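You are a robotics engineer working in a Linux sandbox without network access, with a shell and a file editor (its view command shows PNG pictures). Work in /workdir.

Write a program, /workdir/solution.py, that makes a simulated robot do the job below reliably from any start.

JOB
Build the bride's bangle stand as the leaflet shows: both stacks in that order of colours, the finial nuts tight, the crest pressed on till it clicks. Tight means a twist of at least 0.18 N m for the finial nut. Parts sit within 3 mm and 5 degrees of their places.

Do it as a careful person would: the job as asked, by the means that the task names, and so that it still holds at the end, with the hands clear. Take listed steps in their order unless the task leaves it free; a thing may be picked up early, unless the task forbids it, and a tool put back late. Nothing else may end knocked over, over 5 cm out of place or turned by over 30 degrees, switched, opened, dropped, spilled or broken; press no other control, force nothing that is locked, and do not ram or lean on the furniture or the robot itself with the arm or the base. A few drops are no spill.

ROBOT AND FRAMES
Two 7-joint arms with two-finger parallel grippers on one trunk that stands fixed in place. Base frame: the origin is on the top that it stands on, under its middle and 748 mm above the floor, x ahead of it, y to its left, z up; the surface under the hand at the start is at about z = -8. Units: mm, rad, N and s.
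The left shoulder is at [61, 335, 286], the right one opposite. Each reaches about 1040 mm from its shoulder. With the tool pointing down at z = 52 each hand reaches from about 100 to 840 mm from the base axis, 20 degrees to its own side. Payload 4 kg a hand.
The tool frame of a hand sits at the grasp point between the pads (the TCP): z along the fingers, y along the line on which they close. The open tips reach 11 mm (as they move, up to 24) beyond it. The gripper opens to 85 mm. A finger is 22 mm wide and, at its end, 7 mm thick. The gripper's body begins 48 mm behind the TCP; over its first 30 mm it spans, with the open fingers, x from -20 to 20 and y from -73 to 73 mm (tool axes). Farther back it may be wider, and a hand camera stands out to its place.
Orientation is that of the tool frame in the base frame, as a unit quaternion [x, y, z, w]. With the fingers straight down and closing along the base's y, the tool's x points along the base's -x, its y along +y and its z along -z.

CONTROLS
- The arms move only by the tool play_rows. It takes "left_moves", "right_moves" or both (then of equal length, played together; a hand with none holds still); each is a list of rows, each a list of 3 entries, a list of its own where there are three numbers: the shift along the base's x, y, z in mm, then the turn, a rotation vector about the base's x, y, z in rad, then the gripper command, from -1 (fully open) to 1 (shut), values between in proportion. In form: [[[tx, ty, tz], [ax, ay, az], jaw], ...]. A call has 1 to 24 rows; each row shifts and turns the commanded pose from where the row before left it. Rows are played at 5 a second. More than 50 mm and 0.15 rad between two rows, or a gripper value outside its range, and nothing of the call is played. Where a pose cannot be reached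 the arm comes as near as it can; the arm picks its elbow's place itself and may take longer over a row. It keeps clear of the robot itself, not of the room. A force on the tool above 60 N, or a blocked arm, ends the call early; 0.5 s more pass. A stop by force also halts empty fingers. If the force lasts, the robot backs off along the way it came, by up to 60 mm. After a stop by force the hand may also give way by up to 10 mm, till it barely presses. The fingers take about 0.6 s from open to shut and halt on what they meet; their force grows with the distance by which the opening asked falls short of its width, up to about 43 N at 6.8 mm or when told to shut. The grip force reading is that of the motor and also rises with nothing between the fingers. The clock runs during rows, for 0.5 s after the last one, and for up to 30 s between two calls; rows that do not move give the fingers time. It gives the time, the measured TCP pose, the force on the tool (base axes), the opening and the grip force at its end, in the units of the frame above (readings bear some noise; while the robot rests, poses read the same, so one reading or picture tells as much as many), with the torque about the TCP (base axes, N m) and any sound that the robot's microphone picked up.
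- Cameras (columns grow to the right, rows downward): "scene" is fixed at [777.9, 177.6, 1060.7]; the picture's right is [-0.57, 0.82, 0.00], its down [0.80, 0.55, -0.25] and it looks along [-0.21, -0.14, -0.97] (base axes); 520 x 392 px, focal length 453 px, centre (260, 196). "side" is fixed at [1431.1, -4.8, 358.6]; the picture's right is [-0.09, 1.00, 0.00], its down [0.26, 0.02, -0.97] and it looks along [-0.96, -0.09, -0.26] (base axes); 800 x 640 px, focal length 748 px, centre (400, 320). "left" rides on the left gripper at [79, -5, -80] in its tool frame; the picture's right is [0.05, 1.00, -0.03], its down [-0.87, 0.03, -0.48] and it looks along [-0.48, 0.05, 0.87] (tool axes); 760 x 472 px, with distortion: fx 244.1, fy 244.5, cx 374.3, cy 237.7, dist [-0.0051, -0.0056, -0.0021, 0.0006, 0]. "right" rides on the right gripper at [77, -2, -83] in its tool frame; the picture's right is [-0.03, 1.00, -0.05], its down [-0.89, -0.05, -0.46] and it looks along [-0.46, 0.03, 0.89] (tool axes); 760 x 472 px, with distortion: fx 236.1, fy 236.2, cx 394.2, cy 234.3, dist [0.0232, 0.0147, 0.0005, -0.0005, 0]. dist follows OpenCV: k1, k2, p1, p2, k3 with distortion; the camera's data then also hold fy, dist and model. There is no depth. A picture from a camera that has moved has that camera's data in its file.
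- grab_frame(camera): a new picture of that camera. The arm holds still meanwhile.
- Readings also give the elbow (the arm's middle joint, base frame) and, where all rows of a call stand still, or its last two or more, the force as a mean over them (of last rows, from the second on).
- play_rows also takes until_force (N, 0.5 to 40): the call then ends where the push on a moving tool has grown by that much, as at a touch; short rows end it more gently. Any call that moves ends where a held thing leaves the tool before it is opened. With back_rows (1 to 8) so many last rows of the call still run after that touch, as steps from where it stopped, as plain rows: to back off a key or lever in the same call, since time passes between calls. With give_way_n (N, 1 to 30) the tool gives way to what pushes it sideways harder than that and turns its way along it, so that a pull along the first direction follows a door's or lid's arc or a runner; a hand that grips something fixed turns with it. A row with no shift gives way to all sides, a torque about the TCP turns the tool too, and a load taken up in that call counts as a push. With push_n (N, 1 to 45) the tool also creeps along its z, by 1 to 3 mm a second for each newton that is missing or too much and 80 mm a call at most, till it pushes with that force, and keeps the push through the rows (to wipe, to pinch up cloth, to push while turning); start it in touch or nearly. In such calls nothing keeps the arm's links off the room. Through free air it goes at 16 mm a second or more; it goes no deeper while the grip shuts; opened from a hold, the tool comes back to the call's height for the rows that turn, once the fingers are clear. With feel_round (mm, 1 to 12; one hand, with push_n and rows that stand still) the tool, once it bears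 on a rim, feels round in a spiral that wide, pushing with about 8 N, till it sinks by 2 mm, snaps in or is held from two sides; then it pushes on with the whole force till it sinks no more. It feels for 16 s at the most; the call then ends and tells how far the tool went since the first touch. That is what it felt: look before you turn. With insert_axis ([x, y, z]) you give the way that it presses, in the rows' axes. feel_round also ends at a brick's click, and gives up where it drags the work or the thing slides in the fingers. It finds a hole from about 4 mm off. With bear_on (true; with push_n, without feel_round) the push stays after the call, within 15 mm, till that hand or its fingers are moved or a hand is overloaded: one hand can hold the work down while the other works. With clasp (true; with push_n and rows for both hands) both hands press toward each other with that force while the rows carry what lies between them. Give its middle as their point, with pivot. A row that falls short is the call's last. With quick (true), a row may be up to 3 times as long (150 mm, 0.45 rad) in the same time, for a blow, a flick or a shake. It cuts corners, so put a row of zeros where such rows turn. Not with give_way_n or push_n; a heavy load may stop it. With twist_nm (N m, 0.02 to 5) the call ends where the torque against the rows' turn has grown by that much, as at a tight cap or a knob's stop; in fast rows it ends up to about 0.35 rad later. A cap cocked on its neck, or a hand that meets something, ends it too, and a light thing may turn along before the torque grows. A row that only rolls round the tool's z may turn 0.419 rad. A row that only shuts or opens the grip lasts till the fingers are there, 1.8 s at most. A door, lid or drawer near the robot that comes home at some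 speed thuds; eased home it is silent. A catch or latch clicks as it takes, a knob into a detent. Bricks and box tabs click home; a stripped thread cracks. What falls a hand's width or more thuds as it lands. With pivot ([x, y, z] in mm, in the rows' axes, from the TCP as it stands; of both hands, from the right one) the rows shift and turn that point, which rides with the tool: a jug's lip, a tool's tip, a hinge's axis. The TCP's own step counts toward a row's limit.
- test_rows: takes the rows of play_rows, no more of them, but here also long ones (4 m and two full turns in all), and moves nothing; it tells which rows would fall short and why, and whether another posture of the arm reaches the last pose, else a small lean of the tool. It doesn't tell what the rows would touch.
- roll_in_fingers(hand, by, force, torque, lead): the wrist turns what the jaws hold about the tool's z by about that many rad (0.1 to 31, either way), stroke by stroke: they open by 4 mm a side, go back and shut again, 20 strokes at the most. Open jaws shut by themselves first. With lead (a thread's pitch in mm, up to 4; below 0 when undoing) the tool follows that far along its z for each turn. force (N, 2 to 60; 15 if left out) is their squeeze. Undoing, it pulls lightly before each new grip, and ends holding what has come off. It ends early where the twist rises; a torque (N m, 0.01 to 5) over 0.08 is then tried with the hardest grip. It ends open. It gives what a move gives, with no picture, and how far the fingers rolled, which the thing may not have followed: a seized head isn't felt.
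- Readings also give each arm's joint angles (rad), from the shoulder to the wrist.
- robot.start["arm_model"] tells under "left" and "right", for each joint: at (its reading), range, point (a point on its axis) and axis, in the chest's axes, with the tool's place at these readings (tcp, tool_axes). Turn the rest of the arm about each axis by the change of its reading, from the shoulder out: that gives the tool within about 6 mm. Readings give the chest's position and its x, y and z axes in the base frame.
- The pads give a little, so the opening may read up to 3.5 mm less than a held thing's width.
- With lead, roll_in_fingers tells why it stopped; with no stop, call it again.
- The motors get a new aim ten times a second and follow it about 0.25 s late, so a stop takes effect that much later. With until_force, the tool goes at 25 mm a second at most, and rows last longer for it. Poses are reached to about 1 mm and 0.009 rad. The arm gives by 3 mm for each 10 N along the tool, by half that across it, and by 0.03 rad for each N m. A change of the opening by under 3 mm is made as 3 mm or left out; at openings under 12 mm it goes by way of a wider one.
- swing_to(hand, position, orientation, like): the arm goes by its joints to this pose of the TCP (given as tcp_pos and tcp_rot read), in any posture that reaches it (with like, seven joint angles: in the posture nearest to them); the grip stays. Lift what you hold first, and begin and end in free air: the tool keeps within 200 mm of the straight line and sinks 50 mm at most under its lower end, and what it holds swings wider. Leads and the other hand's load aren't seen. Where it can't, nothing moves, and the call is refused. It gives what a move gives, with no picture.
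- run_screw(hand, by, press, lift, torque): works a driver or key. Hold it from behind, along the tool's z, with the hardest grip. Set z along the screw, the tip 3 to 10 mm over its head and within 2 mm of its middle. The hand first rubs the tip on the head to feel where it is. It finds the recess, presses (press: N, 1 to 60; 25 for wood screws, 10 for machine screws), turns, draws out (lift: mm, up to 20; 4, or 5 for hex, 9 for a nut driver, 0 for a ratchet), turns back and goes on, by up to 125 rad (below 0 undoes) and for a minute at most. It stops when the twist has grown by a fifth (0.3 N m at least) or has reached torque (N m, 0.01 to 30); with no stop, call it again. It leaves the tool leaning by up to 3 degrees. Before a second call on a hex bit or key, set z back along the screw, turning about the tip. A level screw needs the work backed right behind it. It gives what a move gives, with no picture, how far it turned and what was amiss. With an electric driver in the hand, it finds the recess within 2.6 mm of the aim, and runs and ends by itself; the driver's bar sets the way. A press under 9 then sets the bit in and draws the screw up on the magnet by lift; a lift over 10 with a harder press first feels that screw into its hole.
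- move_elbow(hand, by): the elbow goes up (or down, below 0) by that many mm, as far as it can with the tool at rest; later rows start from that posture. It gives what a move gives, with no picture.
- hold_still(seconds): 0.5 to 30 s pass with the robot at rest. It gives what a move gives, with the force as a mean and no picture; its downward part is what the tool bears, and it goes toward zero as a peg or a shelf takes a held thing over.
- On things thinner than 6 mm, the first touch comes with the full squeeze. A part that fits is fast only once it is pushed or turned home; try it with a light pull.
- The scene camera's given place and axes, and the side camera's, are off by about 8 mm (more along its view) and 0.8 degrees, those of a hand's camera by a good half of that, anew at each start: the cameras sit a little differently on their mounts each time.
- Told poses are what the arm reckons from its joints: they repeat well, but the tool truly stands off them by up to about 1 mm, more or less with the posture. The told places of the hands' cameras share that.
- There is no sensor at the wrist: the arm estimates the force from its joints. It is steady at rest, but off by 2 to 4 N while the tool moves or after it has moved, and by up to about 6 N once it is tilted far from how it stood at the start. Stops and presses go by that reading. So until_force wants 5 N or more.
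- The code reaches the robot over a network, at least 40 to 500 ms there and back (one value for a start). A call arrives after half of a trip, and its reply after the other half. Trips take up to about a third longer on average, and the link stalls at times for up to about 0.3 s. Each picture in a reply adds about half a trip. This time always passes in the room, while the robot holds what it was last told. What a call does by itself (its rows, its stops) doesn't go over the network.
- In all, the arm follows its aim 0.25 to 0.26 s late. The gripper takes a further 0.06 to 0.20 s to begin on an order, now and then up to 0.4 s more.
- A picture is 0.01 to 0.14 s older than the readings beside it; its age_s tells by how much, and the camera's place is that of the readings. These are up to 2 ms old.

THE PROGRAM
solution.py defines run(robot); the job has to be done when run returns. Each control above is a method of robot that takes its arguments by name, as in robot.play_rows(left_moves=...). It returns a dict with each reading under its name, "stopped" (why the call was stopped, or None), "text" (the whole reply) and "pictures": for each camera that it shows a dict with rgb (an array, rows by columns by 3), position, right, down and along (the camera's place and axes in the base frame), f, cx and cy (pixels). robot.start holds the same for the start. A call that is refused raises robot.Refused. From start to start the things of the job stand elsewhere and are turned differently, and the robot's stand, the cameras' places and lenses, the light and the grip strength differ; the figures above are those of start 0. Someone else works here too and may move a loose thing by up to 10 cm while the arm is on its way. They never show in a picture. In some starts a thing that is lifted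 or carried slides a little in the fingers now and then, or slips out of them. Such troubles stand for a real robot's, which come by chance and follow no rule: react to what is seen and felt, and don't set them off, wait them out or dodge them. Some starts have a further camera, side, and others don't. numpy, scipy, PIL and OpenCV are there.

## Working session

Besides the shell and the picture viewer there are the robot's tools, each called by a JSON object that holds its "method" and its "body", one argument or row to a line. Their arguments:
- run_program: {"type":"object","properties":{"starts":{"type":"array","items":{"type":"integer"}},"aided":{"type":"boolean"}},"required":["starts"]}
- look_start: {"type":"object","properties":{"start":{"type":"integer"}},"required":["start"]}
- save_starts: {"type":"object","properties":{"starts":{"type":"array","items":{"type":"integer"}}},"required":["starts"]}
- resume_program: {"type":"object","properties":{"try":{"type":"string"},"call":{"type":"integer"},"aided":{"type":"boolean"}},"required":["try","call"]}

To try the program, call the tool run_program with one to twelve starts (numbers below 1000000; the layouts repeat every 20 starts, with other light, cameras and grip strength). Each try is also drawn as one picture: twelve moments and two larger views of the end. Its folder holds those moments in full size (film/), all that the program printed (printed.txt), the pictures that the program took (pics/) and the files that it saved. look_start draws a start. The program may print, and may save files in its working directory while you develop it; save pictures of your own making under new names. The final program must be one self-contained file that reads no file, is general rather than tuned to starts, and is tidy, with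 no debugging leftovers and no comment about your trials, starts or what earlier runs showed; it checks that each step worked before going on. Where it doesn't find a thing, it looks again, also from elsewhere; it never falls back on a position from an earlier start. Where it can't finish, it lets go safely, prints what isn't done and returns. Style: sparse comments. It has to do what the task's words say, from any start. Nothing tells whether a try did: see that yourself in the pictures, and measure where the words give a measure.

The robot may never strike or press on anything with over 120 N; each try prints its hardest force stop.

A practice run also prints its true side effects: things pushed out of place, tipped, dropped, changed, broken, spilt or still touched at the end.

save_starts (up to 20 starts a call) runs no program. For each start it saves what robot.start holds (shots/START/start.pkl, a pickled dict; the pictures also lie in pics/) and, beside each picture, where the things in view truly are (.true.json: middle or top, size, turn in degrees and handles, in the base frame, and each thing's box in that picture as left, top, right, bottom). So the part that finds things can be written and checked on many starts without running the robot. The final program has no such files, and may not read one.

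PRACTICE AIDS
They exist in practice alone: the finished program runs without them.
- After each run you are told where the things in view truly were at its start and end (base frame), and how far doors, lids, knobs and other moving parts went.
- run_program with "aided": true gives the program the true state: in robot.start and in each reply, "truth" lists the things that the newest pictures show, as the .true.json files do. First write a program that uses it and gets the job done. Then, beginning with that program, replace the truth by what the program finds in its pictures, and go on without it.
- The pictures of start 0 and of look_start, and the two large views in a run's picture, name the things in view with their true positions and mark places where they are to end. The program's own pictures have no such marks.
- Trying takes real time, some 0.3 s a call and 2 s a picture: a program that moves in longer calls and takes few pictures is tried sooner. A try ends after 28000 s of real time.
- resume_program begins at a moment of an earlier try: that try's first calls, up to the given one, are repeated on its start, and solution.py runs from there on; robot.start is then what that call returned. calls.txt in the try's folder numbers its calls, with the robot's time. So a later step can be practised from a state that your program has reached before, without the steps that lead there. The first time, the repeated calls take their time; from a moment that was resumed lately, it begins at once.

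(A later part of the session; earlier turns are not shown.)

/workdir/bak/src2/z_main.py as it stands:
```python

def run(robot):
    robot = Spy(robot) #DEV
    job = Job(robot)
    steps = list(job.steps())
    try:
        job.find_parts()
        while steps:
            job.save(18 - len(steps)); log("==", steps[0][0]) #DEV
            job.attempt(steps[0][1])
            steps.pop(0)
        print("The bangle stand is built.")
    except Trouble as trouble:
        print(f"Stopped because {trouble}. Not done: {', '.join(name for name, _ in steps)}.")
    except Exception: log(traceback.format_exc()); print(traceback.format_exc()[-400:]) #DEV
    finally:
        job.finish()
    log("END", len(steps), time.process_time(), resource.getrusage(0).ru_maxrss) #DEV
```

```bash
cd /workdir && ls && ls runs | tail -30 && wc -l src/*.py && cat src/k_job.py
```

```text
bak
build.py
dev.py
drift.py
dry.py
e1.py
e10.py
e11.py
e2.py
e3.py
e4.py
e5.py
e6.py
e7.py
e8.py
e9.py
exp
fake.py
job0.py
last.py
lg.py
mont.py
ov.py
pics
rep.py
runs
shots
solution.py
src
start0
sub.py
t1.py
t10.py
t11.py
t12.py
t13.py
t14.py
t15.py
t16.py
t17.py
t18.py
t19.py
t2.py
t20.py
t21.py
t22.py
t23.py
t24.py
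t25.py
t26.py
t27.py
t3.py
t4.py
t5.py
t6.py
t7.py
t8.py
t9.py
tw.py
v
views.pkl
013_start48
013_start49
014_start26
014_start27
014_start28
014_start29
014_start30
014_start31
014_start32
014_start33
015_start50
015_start51
015_start52
015_start53
015_start54
015_start55
015_start56
015_start57
015_start58
015_start59
016_start20
016_start22
016_start23
016_start24
016_start25
016_start26
016_start27
016_start28
016_start29
016_start32
   115 src/a_geom.py
    26 src/a_zdev.py
    86 src/b_kin.py
   172 src/c_cam.py
   207 src/d_shape.py
    93 src/d_zparts.py
   149 src/e_fit.py
   657 src/f_scene.py
   332 src/g_arm.py
   183 src/h_cell.py
   198 src/i_grasp.py
   243 src/j_handling.py
   271 src/k_job.py
    17 src/z_main.py
  2749 total
# ---------------------------------------------------------------- the job

TRIES = 14
POSTS = (-POST_OFFSET, POST_OFFSET)
THREAD_PITCH, THREAD_RUN = 1.0, 4.8
STROKE = 2.8
TWIST_ASKED, TWIST_AIM = 0.18, 0.26


class Job(Handler):
    def __init__(self, robot):
        super().__init__(robot)
        self.order = []
        self.rolled = dict.fromkeys(POSTS, 0.0)

    def seat(self, x, z, entry, **options):
        s = self.scene.size
        return Seat(self.scene.base, pose((s * x, 0, s * z)), s * entry + 7, **options)

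    def stands(self, thing):
        """Where a nut or the crest can be stood upright, to be taken from above."""
        if thing.kind == "nut":
            return self.resting_seats(thing, UPRIGHT)
        s = self.scene.size
        holders = [Seat(holder, pose(s * HOLDER_HEIGHT * EZ), s * PIN_LENGTH + 7) for holder in self.scene.of("holder")]
        return holders or [self.seat(0, BAR_TOP + 2, PIN_LENGTH, pitch=180)]

    def fetch(self, kind, seat):
        """Picks up a part of the kind in a grasp that serves for the seat."""
        scene = self.scene

        def remoteness(thing):
            across = (thing.p - scene.base.p)[1] * self.cell.active.side < 0 and scene.base.distance(thing.middle[None])[0] > 50
            return norm((thing.p - scene.base.p)[:2]) + 150 * across - 500 * (kind == "nut" and thing.axis[2] > 0.9)

        for helped in range(4):
            if not scene.loose(kind):
                self.cell.seek(kind)
            things = sorted(scene.loose(kind), key=remoteness)
            goals = {thing: self.stands(thing) if kind in ("nut", "crest") and thing.axis[2] < 0.97 else [seat] for thing in things}
            moves = (self.plan(thing, goals[thing]) for thing in things)
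            move = next((move for move in moves if move and (helped or move.cost < AWKWARD)), None)
            if not move:
                log("   REARRANGE", kind) #DEV
                thing = self.inspect(things[0], None)[0]
                direct = self.plan(thing, goals[things[0]])
                move = direct if direct and direct.cost < AWKWARD else cheapest([direct, self.rearrange(thing, goals[things[0]])])
            if not move:
                break
            move = self.take(move)
            if move.seat is seat:
                return move
            self.set_down(move)
            self.cell.seek_missing()
        raise Trouble(f"the {NAMES[kind]} cannot be grasped")

    def fit_part(self, kind, seat, push_home):
        """Fetches a part, works it into the seat with push_home, lets go and looks that it sits."""
        move = self.fetch(kind, seat)
        arm = move.arm
        try:
            for _ in range(3):
                tool = self.bring(move)
                if push_home(arm, tool, seat):
                    break
                log("   NOT HOME") #DEV
                arm.rise(tool[2, 3] + seat.entry + 15 - arm.T[2, 3], 6)
            else:
                raise Trouble(f"the {NAMES[kind]} does not go into its place")
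        except Slipped:
            log("   SLIPPED", move.thing.middle) #DEV
            self.withdraw(arm)
            if norm((move.thing.p - seat.T[:3, 3])[:2]) > 45 or kind == "crest":
                raise
        else:
            self.release(arm)
        self.confirm(move.thing, seat)

    def slide_on_posts(self, arm, tool, seat):
        """Lowers a bored part over the post's tip, feeling for it if it bears on the tip, and on down."""
        if self.lower(arm, shifted(tool, max(seat.entry - 25, 5) * EZ), 2.5) > 2.5:
            self.feel_for_hole(arm)
        return self.lower(arm, pose((*arm.T[:2, 3], tool[2, 3] + 0.5), tool[:3, :3]), 5) < 5

    def slide_on_roll(self, arm, tool, seat):
        """Takes a bangle as far down its roll as the hand has room; it slides the rest."""
        early = lowest_release(tool[None], hand_spheres(arm.width + 3), self.cell.obstacles(), seat)[0][0]
        log("   early", early) #DEV
        return self.lower(arm, shifted(tool, (early + 1) * EZ), 5) < 10

    def set_on_thread(self, arm, tool, seat):
        if self.lower(arm, shifted(tool, -3 * EZ), 2) > 5:
            self.feel_for_hole(arm)
        return arm.T[2, 3] - tool[2, 3] < 2.5

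    def press_in(self, arm, tool, seat):
        """Presses the crest's pin into the bar, harder and harder, till it clicks."""
        self.cell.sounds = ""
        if self.lower(arm, shifted(tool, -EZ), 1.5) > 6.5:
            self.feel_for_hole(arm)
        for force in (15, 25, 35, 45, 45):
            if self.cell.heard("snap", "click") or arm.T[2, 3] - tool[2, 3] > 5.5:
                break
            arm.play([STILL] * 7, push_n=force)
            log("   press", force, (arm.T - tool)[:3, 3]) #DEV
        return self.cell.heard("snap", "click")

    def fit_roll(self, x):
        self.fit_part("roll", self.seat(x, PLATE_TOP + ROLL_LENGTH / 2, POST_TOP - PLATE_TOP), self.slide_on_posts)

    def fit_bangle(self, x, layer):
        colour = self.order[layer]
        floor = PLATE_TOP + sum(RING_HEIGHT[below] for below in self.order[:layer])
        self.fit_part(colour, self.seat(x, floor + RING_HEIGHT[colour] / 2, POST_TOP - floor, slide=60.0), self.slide_on_roll)

    def fit_bar(self):
        seat = self.seat(0, BAR_TOP - BAR_HALF[2], POST_TOP - PLATE_TOP - ROLL_LENGTH, pitch=180)
        self.fit_part("bar", seat, self.slide_on_posts)

    def fit_crest(self):
        self.fit_part("crest", self.seat(0, BAR_TOP, PIN_LENGTH, pitch=180), self.press_in)

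    def fit_nut(self, x):
        seat = self.seat(x, BAR_TOP, 40, wound_up=True)
        if not self.nut_on(seat):
            self.rolled[x] = 0.0
            start = self.seat(x, BAR_TOP + THREAD_RUN, POST_TOP - BAR_TOP - THREAD_RUN)
            self.fit_part("nut", start, self.set_on_thread)
        nut = self.nut_on(seat)
        arm, tool = self.reach_round(nut, seat)
        if not self.run_down(arm, tool, x):
            self.scene.mislay(nut)
            raise Trouble("the finial nut has come off its post")
        tight = self.tighten(arm, tool)
        self.withdraw(arm)
        if self.cell.heard("crack"):
            raise Trouble("a thread has cracked")
        if not tight:
            raise Trouble("the finial nut does not get tight")
        self.confirm(nut, seat)

    def nut_on(self, seat):
        return next((part for part in self.scene.fitted if part.kind == "nut" and gap(part.T, seat.T)[0] < 20), None)

    def reach_round(self, nut, seat):
        """Brings open fingers above a started nut. Returns the arm and the tool pose for the nut run down."""
        def can_roll(arm, tool, q):
            qs = arm.chain.follow(q, [tool @ pose(R=rotmat(a * EZ)) for a in np.linspace(0, STROKE, 12)])
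            return arm.passable(qs, self.scene.of("leaflet", "robot"), 10)

        width, ways = grasps(nut, np.eye(4), self.scene.size)[0]
        hold, others = inv(ways[0][1]), [thing for thing in self.scene.things if thing is not nut]
        options = [(cost + (arm is not self.cell.active), arm, tool, q) for arm in self.cell.arms
                   for cost, tool, q in zip(*landings(arm, seat, hold, width, others))
                   if np.isfinite(cost) and can_roll(arm, tool, q)]
        if not options:
            raise NoWay("the finial nut is out of reach")
        _, arm, tool, q = min(options, key=lambda option: option[0])
        self.cell.use(arm)
        arm.opening = 60.0
        hover = shifted(tool, seat.entry * EZ)
        arm.travel(shifted(hover, 15 * EZ), q)
        views = [self.cell.look_aside(arm, hover, nut.p)]
        arm.travel(hover, q)
        self.cell.track_base(views + [arm.look()], arm)
        tool = seat.tool(hold, tool)
        arm.opening = width + 13
        arm.travel(shifted(tool, seat.entry * EZ), q)
        if self.lower(arm, shifted(tool, THREAD_RUN * EZ), 5) > 3:
            raise Trouble("the fingers met something beside the finial nut")
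        return arm, tool

    def run_down(self, arm, tool, x):
        """Spins the nut down its thread till the twist rises; False if the fingers find no nut."""
        def roll(by):
            reply = self.cell.call("roll_in_fingers", hand=arm.name, by=by, torque=0.07, lead=float(np.sign(by)) * THREAD_PITCH)
            self.rolled[x] += np.sign(by) * abs(reply["fingers rolled"])
            log("   rolled", self.rolled[x], (arm.T - tool)[:3, 3], arm.q, arm.width) #DEV
            return reply

        whole = 2 * np.pi * THREAD_RUN / THREAD_PITCH
        for _ in range(round(2 * whole / STROKE)):
            arm.move(shifted(tool, THREAD_RUN * max(1 - self.rolled[x] / whole, 0) * EZ), 0.5)
            reply = roll(STROKE)
            if arm.width < 2 * NUT_RADIUS:
                return False
            if reply["stopped"] and self.rolled[x] > 0.7 * whole:
                break
            if reply["stopped"] and reply["fingers rolled"] < 1:
                roll(-STROKE / 2)
                arm.set_jaws(arm.opening)
        return True

    def tighten(self, arm, tool):
        """Turns the nut on in small steps, bearing down to keep the base from turning, till the twist is enough."""
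        def twist():
            return arm.reading("ft_torque")[2]

        loose, most = arm.opening, 0.0
        for _ in range(4):
            arm.move(tool, 0.5)
            arm.set_jaws(0)
            twists = [twist()]
            while len(twists) < 7 or (len(twists) < 12 and twists[-1] - twists[0] < TWIST_AIM):
                centring = np.append((tool - arm.T)[:2, 3] / 2, 0)
                arm.play([(centring, -0.04 * EZ)] * 2 + [STILL] * 2, push_n=7)
                twists.append(twist())
            arm.set_jaws(loose)
            # The reading drifts while the arm moves; its fall on letting go is the true twist.
            most = max(most, twists[-1] - twist())
            log("   twist", np.array(twists), "fall", twists[-1] - twist()) #DEV
            if most > TWIST_AIM:
                break
        return most > TWIST_ASKED

    def find_parts(self):
        self.scene.forget()
        self.order = self.cell.read_leaflet(self.cell.survey())
        log(self.order, {k: len(self.scene.of(k)) for k in WANTED}, self.scene.size) #DEV

    def steps(self):
        yield "finding the parts", self.find_parts
        for n, x in enumerate(POSTS, 1):
            yield f"velvet roll {n}", functools.partial(self.fit_roll, x)
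        for layer, (n, x) in itertools.product(range(len(LEAFLET_ICONS)), enumerate(POSTS, 1)):
            yield f"bangle {layer + 1} of stack {n}", functools.partial(self.fit_bangle, x, layer)
        yield "cross bar", self.fit_bar
        for n, x in enumerate(POSTS, 1):
            yield f"finial nut {n}", functools.partial(self.fit_nut, x)
        yield "crest", self.fit_crest

    def attempt(self, step):
        for left in range(TRIES - 1, -1, -1):
            try:
                if left < TRIES - 1:
                    self.recover()
                self.cell.seek_missing()
                return step()
            except Trouble:
                log("   TROUBLE", traceback.format_exc(limit=-3).replace("\n", " ")[-330:]); print(_D['calls'], traceback.format_exc().splitlines()[-1][11:100]) #DEV
                if not left:
                    raise

    def finish(self):
        """Empties the hands and takes them clear."""
        for arm in sorted(self.cell.arms, key=lambda arm: arm is not self.cell.active):
            with contextlib.suppress(Trouble):
                if arm.load or arm.width > arm.opening + 2:
                    self.recover()
            with contextlib.suppress(Trouble):
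                if arm.load:
                    self.lower(arm, pose((*arm.T[:2, 3], self.scene.level), arm.T[:3, :3]), 5)
                    self.release(arm)
            with contextlib.suppress(Trouble):
                if arm.T[2, 3] < OVERHEAD:
                    self.withdraw(arm)
                    self.cell.park(arm)

    def save(self, k): #DEV
        c = self.cell #DEV
        pickle.dump(dict(k=k, call=_D['calls'], start=c.robot.start, state=c.state, scene=dump_scene(self.scene), order=self.order, active=c.active.name, arms=[(a.mount, a.cast, a.opening, a.hold, a.load and [t for t in self.scene.things if t.kind not in ('table', 'robot')].index(a.load)) for a in c.arms]), open(f"ck_{k}_{_D['calls']}.pkl", 'wb')) #DEV
        log("== checkpoint", k) #DEV

def restore(robot, path): #DEV
    d = pickle.load(open(path, 'rb')); now = robot.start; robot.start = d['start']; job = Job(robot); c = job.cell #DEV
    c.state.update(d['state']); c.state.update(now); load_scene(c.scene, d['scene']); job.order = d['order']; _D['calls'] = d['call']; job.k0 = d['k'] #DEV
    for a, (a.mount, a.cast, a.opening, a.hold, i) in zip(c.arms, d['arms']): #DEV
        a.load = None if i is None else [t for t in c.scene.things if t.kind not in ('table', 'robot')][i] #DEV
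        if a.name == d['active']: c.active = a #DEV
    return job #DEV
```

```bash
cd /workdir && cat src/j_handling.py src/z_main.py
```

```text
# ---------------------------------------------------------------- handling parts

TOUCH = 7.0
SQUEEZE = 8.0
AWKWARD = 9.0
HOVER = {"roll": 62.0, "ring": 50.0, "bar": 55.0, "nut": 45.0, "crest": 50.0}
LIFT = {"roll": 125.0, "ring": 34.0, "bar": 30.0, "nut": 30.0, "crest": 30.0}
LAID_DOWN = {"roll": LYING, "nut": LYING, "crest": turn(EX, 97)}
LEANING = {"ring": [turn(EX, 25), turn(EX, 55)], "bar": [turn(EX, 55), turn(EY, 62)], "roll": [turn(EX, 65)],
           "nut": [turn(EX, 115)], "crest": [turn(EX, 70), turn(EX, 125)]}


def cheapest(moves):
    return min(filter(None, moves), key=lambda move: move.cost, default=None)


class Handler:
    """Picks parts up and puts them down."""

    def __init__(self, robot):
        self.cell = Cell(robot)
        self.scene = self.cell.scene
        self.shunned = []
        self.move = None

    def plan(self, thing, seats, views=()):
        return cheapest(plan_move(self.cell, thing, seat, views, self.shunned) for seat in seats)

    def resting_seats(self, thing, turns, **options):
        """Seats on free ground for the thing, turned in each of these ways."""
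        scene, seats = self.scene, []
        for R in turns:
            corners = thing.body.edges[:, :3] @ R.T
            for spot in scene.free_spots(thing, norm(corners[:, :2]).max()):
                seats.append(Seat(scene.table, pose(spot - scene.table.p - corners[:, 2].min() * EZ, R), 15.0, **options))
        return seats

    def inspect(self, thing, move):
        """Looks at the thing and its neighbours from close by. Returns it, as it is now, and the views."""
        cell, kind, middle = self.cell, thing.kind, thing.middle
        if move:
            arm, hover = move.arm, shifted(move.take, HOVER[family(kind)] * EZ)
            cell.use(arm)
            arm.opening = max(move.opening, 60.0)
            views = [cell.look_aside(arm, hover, middle)]
            arm.travel(hover, move.take_posture)
            views.append(arm.look())
        else:
            views = cell.observe(middle, 150, 3)
        self.scene.update(views, middle)
        found = min(self.scene.loose(kind), key=lambda other: norm(other.middle - middle), default=None)
        if found is None or norm(found.middle - middle) > 30:
            raise Trouble(f"the {NAMES[kind]} is not where it was")
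        return found, views

    def take(self, move):
        """Looks closely at the move's part and picks it up. Returns the move as it then is."""
        for _ in range(3):
            first = move
            try:
                thing, views = self.inspect(move.thing, move)
            except NoWay:
                self.shunned.append(move.take)
                raise
            move = self.plan(thing, [move.seat], views)
            if not move:
                raise Trouble(f"there is no room to grasp the {NAMES[thing.kind]}")
            if move.arm is first.arm and gap(move.take, first.take)[1] < 45:
                break
        log("   plan", thing.kind, move.arm.name, "cost", move.cost, "slack", move.opening - move.width, "take", move.take[:3, 3], move.take[:3, 1], angle(move.take[:3, 2], -EZ), "leave", move.leave[:3, 3], angle(move.leave[:3, 2], -EZ), "q", move.take_posture, move.leave_posture) #DEV
        self.shunned.append(move.take)
        self.grip(move)
        self.shunned.pop()
        return move

    def grip(self, move):
        arm, thing, kind = move.arm, move.thing, family(move.thing.kind)
        self.cell.use(arm)
        hover = shifted(move.take, HOVER[kind] * EZ)
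        if max(gap(arm.T, hover)) > 6:
            arm.travel(hover, move.take_posture)
        arm.opening = move.opening
        top = apply(thing.T, thing.body.skin)[:, 2].max() - apply(move.take, hand_spheres(move.opening)[:, :3])[:, 2].min()
        arm.move(shifted(move.take, min(top + 8, HOVER[kind]) * EZ), 0.7, step=20, rest=1)
        if self.lower(arm, move.take, 4) > 3:
            raise Trouble(f"the fingers met something beside the {NAMES[thing.kind]}")
        arm.set_jaws(move.width - SQUEEZE)
        log("   grip", thing.kind, move.width, arm.width, arm.reading("grip_force"), (arm.T - move.take)[:3, 3], arm.reading("wrist_force")) #DEV
        if not max(move.width - 5, 2.6) < arm.width < move.width + 2.5:
            arm.set_jaws(move.opening)
            raise Trouble(f"the fingers did not close on the {NAMES[thing.kind]}")
        self.move = move
        arm.load, arm.hold = thing, inv(arm.T) @ move.take @ move.hold
        arm.hold[1, 3] = move.hold[1, 3]
        arm.rise(LIFT[kind], LIFT[kind] / 4)

    def bring(self, move):
        """Carries the load to just above its seat and lines it up. Returns the tool pose that seats it."""
        arm, seat, scene = move.arm, move.seat, self.scene
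        for _ in range(3):
            before = seat.T
            hover = shifted(seat.tool(arm.hold, move.leave), (seat.entry + 8) * EZ)
            arm.travel(shifted(hover, 14 * EZ), move.leave_posture)
            if seat.anchor is scene.table:
                arm.look()
                break
            target = before[:3, 3].copy()
            if seat.anchor is scene.base:
                target[2] = scene.level + scene.size * (BAR_TOP if scene.fitted else 70)
            views = [self.cell.look_aside(arm, hover, target)]
            arm.travel(hover, move.leave_posture)
            views.append(arm.look())
            if seat.anchor is scene.base:
                self.cell.track_base(views, arm)
            else:
                fit(seat.anchor, views, SHIFT, self.cell.obstacles(), stiffness=(0.02, 0.02, 0.3))
                if not scene.looks_right(seat.anchor, views):
                    scene.mislay(seat.anchor)
                    raise Trouble("the crest's holder is not where it was")
            if gap(seat.T, before)[0] < 10:
                break
        tool = seat.tool(arm.hold, arm.T)
        arm.move(shifted(tool, seat.entry * EZ), 0.5)
        return tool

    def lower(self, arm, tool, step):
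        """Goes down to the tool pose till something is touched. Returns the height that is left."""
        arm.line(tool, step=step, until_force=TOUCH)
        log("   lower", (arm.T - tool)[:3, 3], arm.reading("wrist_force"), arm.width) #DEV
        return arm.T[2, 3] - tool[2, 3]

    def feel_for_hole(self, arm, width=4):
        arm.play([STILL] * 3, push_n=8, feel_round=width, insert_axis=[0, 0, -1])
        log("   FEEL", [l for l in self.cell.state["text"].splitlines() if "went" in l]) #DEV

    def release(self, arm, topples=False):
        """Lets go and rises till the fingers are above the part and what it sits on."""
        thing, arm.load = arm.load, None
        thing.T = arm.T @ arm.hold
        arm.set_jaws(max(arm.width + 10, 20))
        if topples:
            self.scene.mislay(thing)
            arm.travel(arm.T @ pose(-1.2 * thing.reach * EZ))
        self.withdraw(arm)

    def withdraw(self, arm):
        tips = apply(arm.T, hand_spheres(arm.opening)[:, :3])
        lowest = tips[tips[:, 2].argmin()]
        tops = [apply(thing.T, thing.body.skin)[:, 2].max() for thing in self.scene.of("base", *WANTED)
                if norm((thing.middle - lowest)[:2]) < thing.reach + 40]
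        arm.rise(max(max(tops, default=0) + 18 - lowest[2], 20))

    def set_down(self, move):
        """Puts the load on the ground or into its holder."""
        arm, seat = move.arm, move.seat
        tool, socket = self.bring(move), seat.anchor is not self.scene.table
        if self.lower(arm, shifted(tool, -3 * EZ), 2) > 8 and socket:
            self.feel_for_hole(arm, 6)
        self.release(arm, seat.topples)
        if socket:
            move.thing.T = seat.nearest(move.thing.T)

    def put_aside(self, arm):
        """Puts the load on free ground."""
        thing = arm.load
        for turns, topples in ((UPRIGHT + [LAID_DOWN.get(thing.kind, np.eye(3))], False), (LEANING[family(thing.kind)], True)):
            moves = []
            for seat in self.resting_seats(thing, turns[thing.kind == "crest":], topples=topples):
                cost, tools, q = landings(arm, seat, arm.hold, arm.width, self.cell.obstacles())
                k = np.argmin(cost + 0.2 * norm((q - arm.q) * JOINT_EFFORT))
                if np.isfinite(cost[k]):
                    moves.append(replace(self.move, cost=cost[k], seat=seat, leave=tools[k], leave_posture=q[k]))
            if moves:
                return self.set_down(cheapest(moves))
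        raise NoWay(f"there is no place to put the {NAMES[thing.kind]} down")

    def rearrange(self, thing, seats):
        """A move after which the thing is easier to take to one of the seats: of itself, else of a neighbour."""
        def attitude(thing):
            return LAID_DOWN.get(thing.kind, np.eye(3)) if thing.kind == "crest" or abs(thing.axis[2]) < 0.8 else np.eye(3)

        here, options = thing.T, []
        for rest in self.resting_seats(thing, yaws(60, first=attitude(thing)), pitch=360):
            thing.T = rest.T
            onward = self.plan(thing, seats[:2])
            thing.T = here
            if onward:
                options.append((onward.cost, rest))
        for _, rest in sorted(options, key=lambda option: option[0])[:8]:
            if move := self.plan(thing, [rest]):
                return move
        for R in LEANING[family(thing.kind)]:
            if move := self.plan(thing, self.resting_seats(thing, [R], topples=True)):
                return move
        neighbours = [other for other in self.scene.loose(*LOOSE) if other is not thing
                      and norm(other.middle - thing.middle) < other.reach + thing.reach + 20]
        return cheapest(self.plan(other, self.resting_seats(other, [attitude(other)])) for other in neighbours)

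    def sits(self, thing, seat, strictness=1.0):
        """Looks whether the thing, which is not in the scene, sits in the seat. If so it joins the fitted parts."""
        scene, arm, views = self.scene, self.cell.active, []
        seated = Thing(thing.kind, thing.body, seat.nearest(thing.T))
        arm.opening = max(arm.opening, 60.0)
        for turns in ([arm.T[:3, :3]], None, None):
            views.append(self.cell.look_at(seated.middle, 165, [view.eye for view in views], arm, turns, spread=(38, 60)))
            trial = replace(seated)
            fit(trial, views, FREEDOM.get(thing.kind, ROUND), scene.things, stiffness=0.4)
            log("   sits", trial.quality, trial.middle - seated.middle, gap(trial.T, seated.T)[1]) #DEV
            in_place = norm(trial.middle - seated.middle) < 3.5 and gap(trial.T, seated.T)[1] < 5
            if scene.looks_right(trial, views, strictness) and in_place:
                thing.T = seated.T
                scene.things.append(thing)
                scene.fitted.append(thing)
                scene.missing = [other for other in scene.missing if other is not thing]
                return True
        return False

    def confirm(self, thing, seat):
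        """Makes sure that a part which left the fingers at its seat sits there."""
        cell, scene = self.cell, self.scene
        if thing in scene.things:
            scene.mislay(thing)
        if self.sits(thing, seat):
            return
        known = len(scene.of(thing.kind))
        cell.track_base(cell.observe(scene.base.p + 60 * EZ, 220, 3, spread=(20, 50)), cell.active)
        if self.sits(thing, seat):
            return
        cell.seek_missing()
        if len(scene.of(thing.kind)) > known or not self.sits(thing, seat, 0.5):
            raise Trouble(f"the {NAMES[thing.kind]} does not sit in its place")

    def recover(self):
        """Gets the working hand free and empty after something went wrong."""
        arm = self.cell.active
        if not arm.load and arm.width > arm.opening + 2:
            arm.set_jaws(arm.width + 10)
        if arm.T[2, 3] < OVERHEAD:
            self.withdraw(arm)
        if arm.load:
            self.put_aside(arm)



def run(robot):
    robot = Spy(robot) #DEV
    job = Job(robot)
    steps = list(job.steps())
    try:
        while steps:
            len(steps) < 19 and job.save(18 - len(steps)); log("==", steps[0][0]) #DEV
            job.attempt(steps[0][1])
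            steps.pop(0)
        print("The bangle stand is built.")
    except Trouble as trouble:
        print(f"Stopped because {trouble}. Not done: {', '.join(name for name, _ in steps)}.")
    except Exception: log(traceback.format_exc()); print(traceback.format_exc()[-400:]) #DEV
    finally:
        job.finish()
    log("END", len(steps), time.process_time(), resource.getrusage(0).ru_maxrss) #DEV
```

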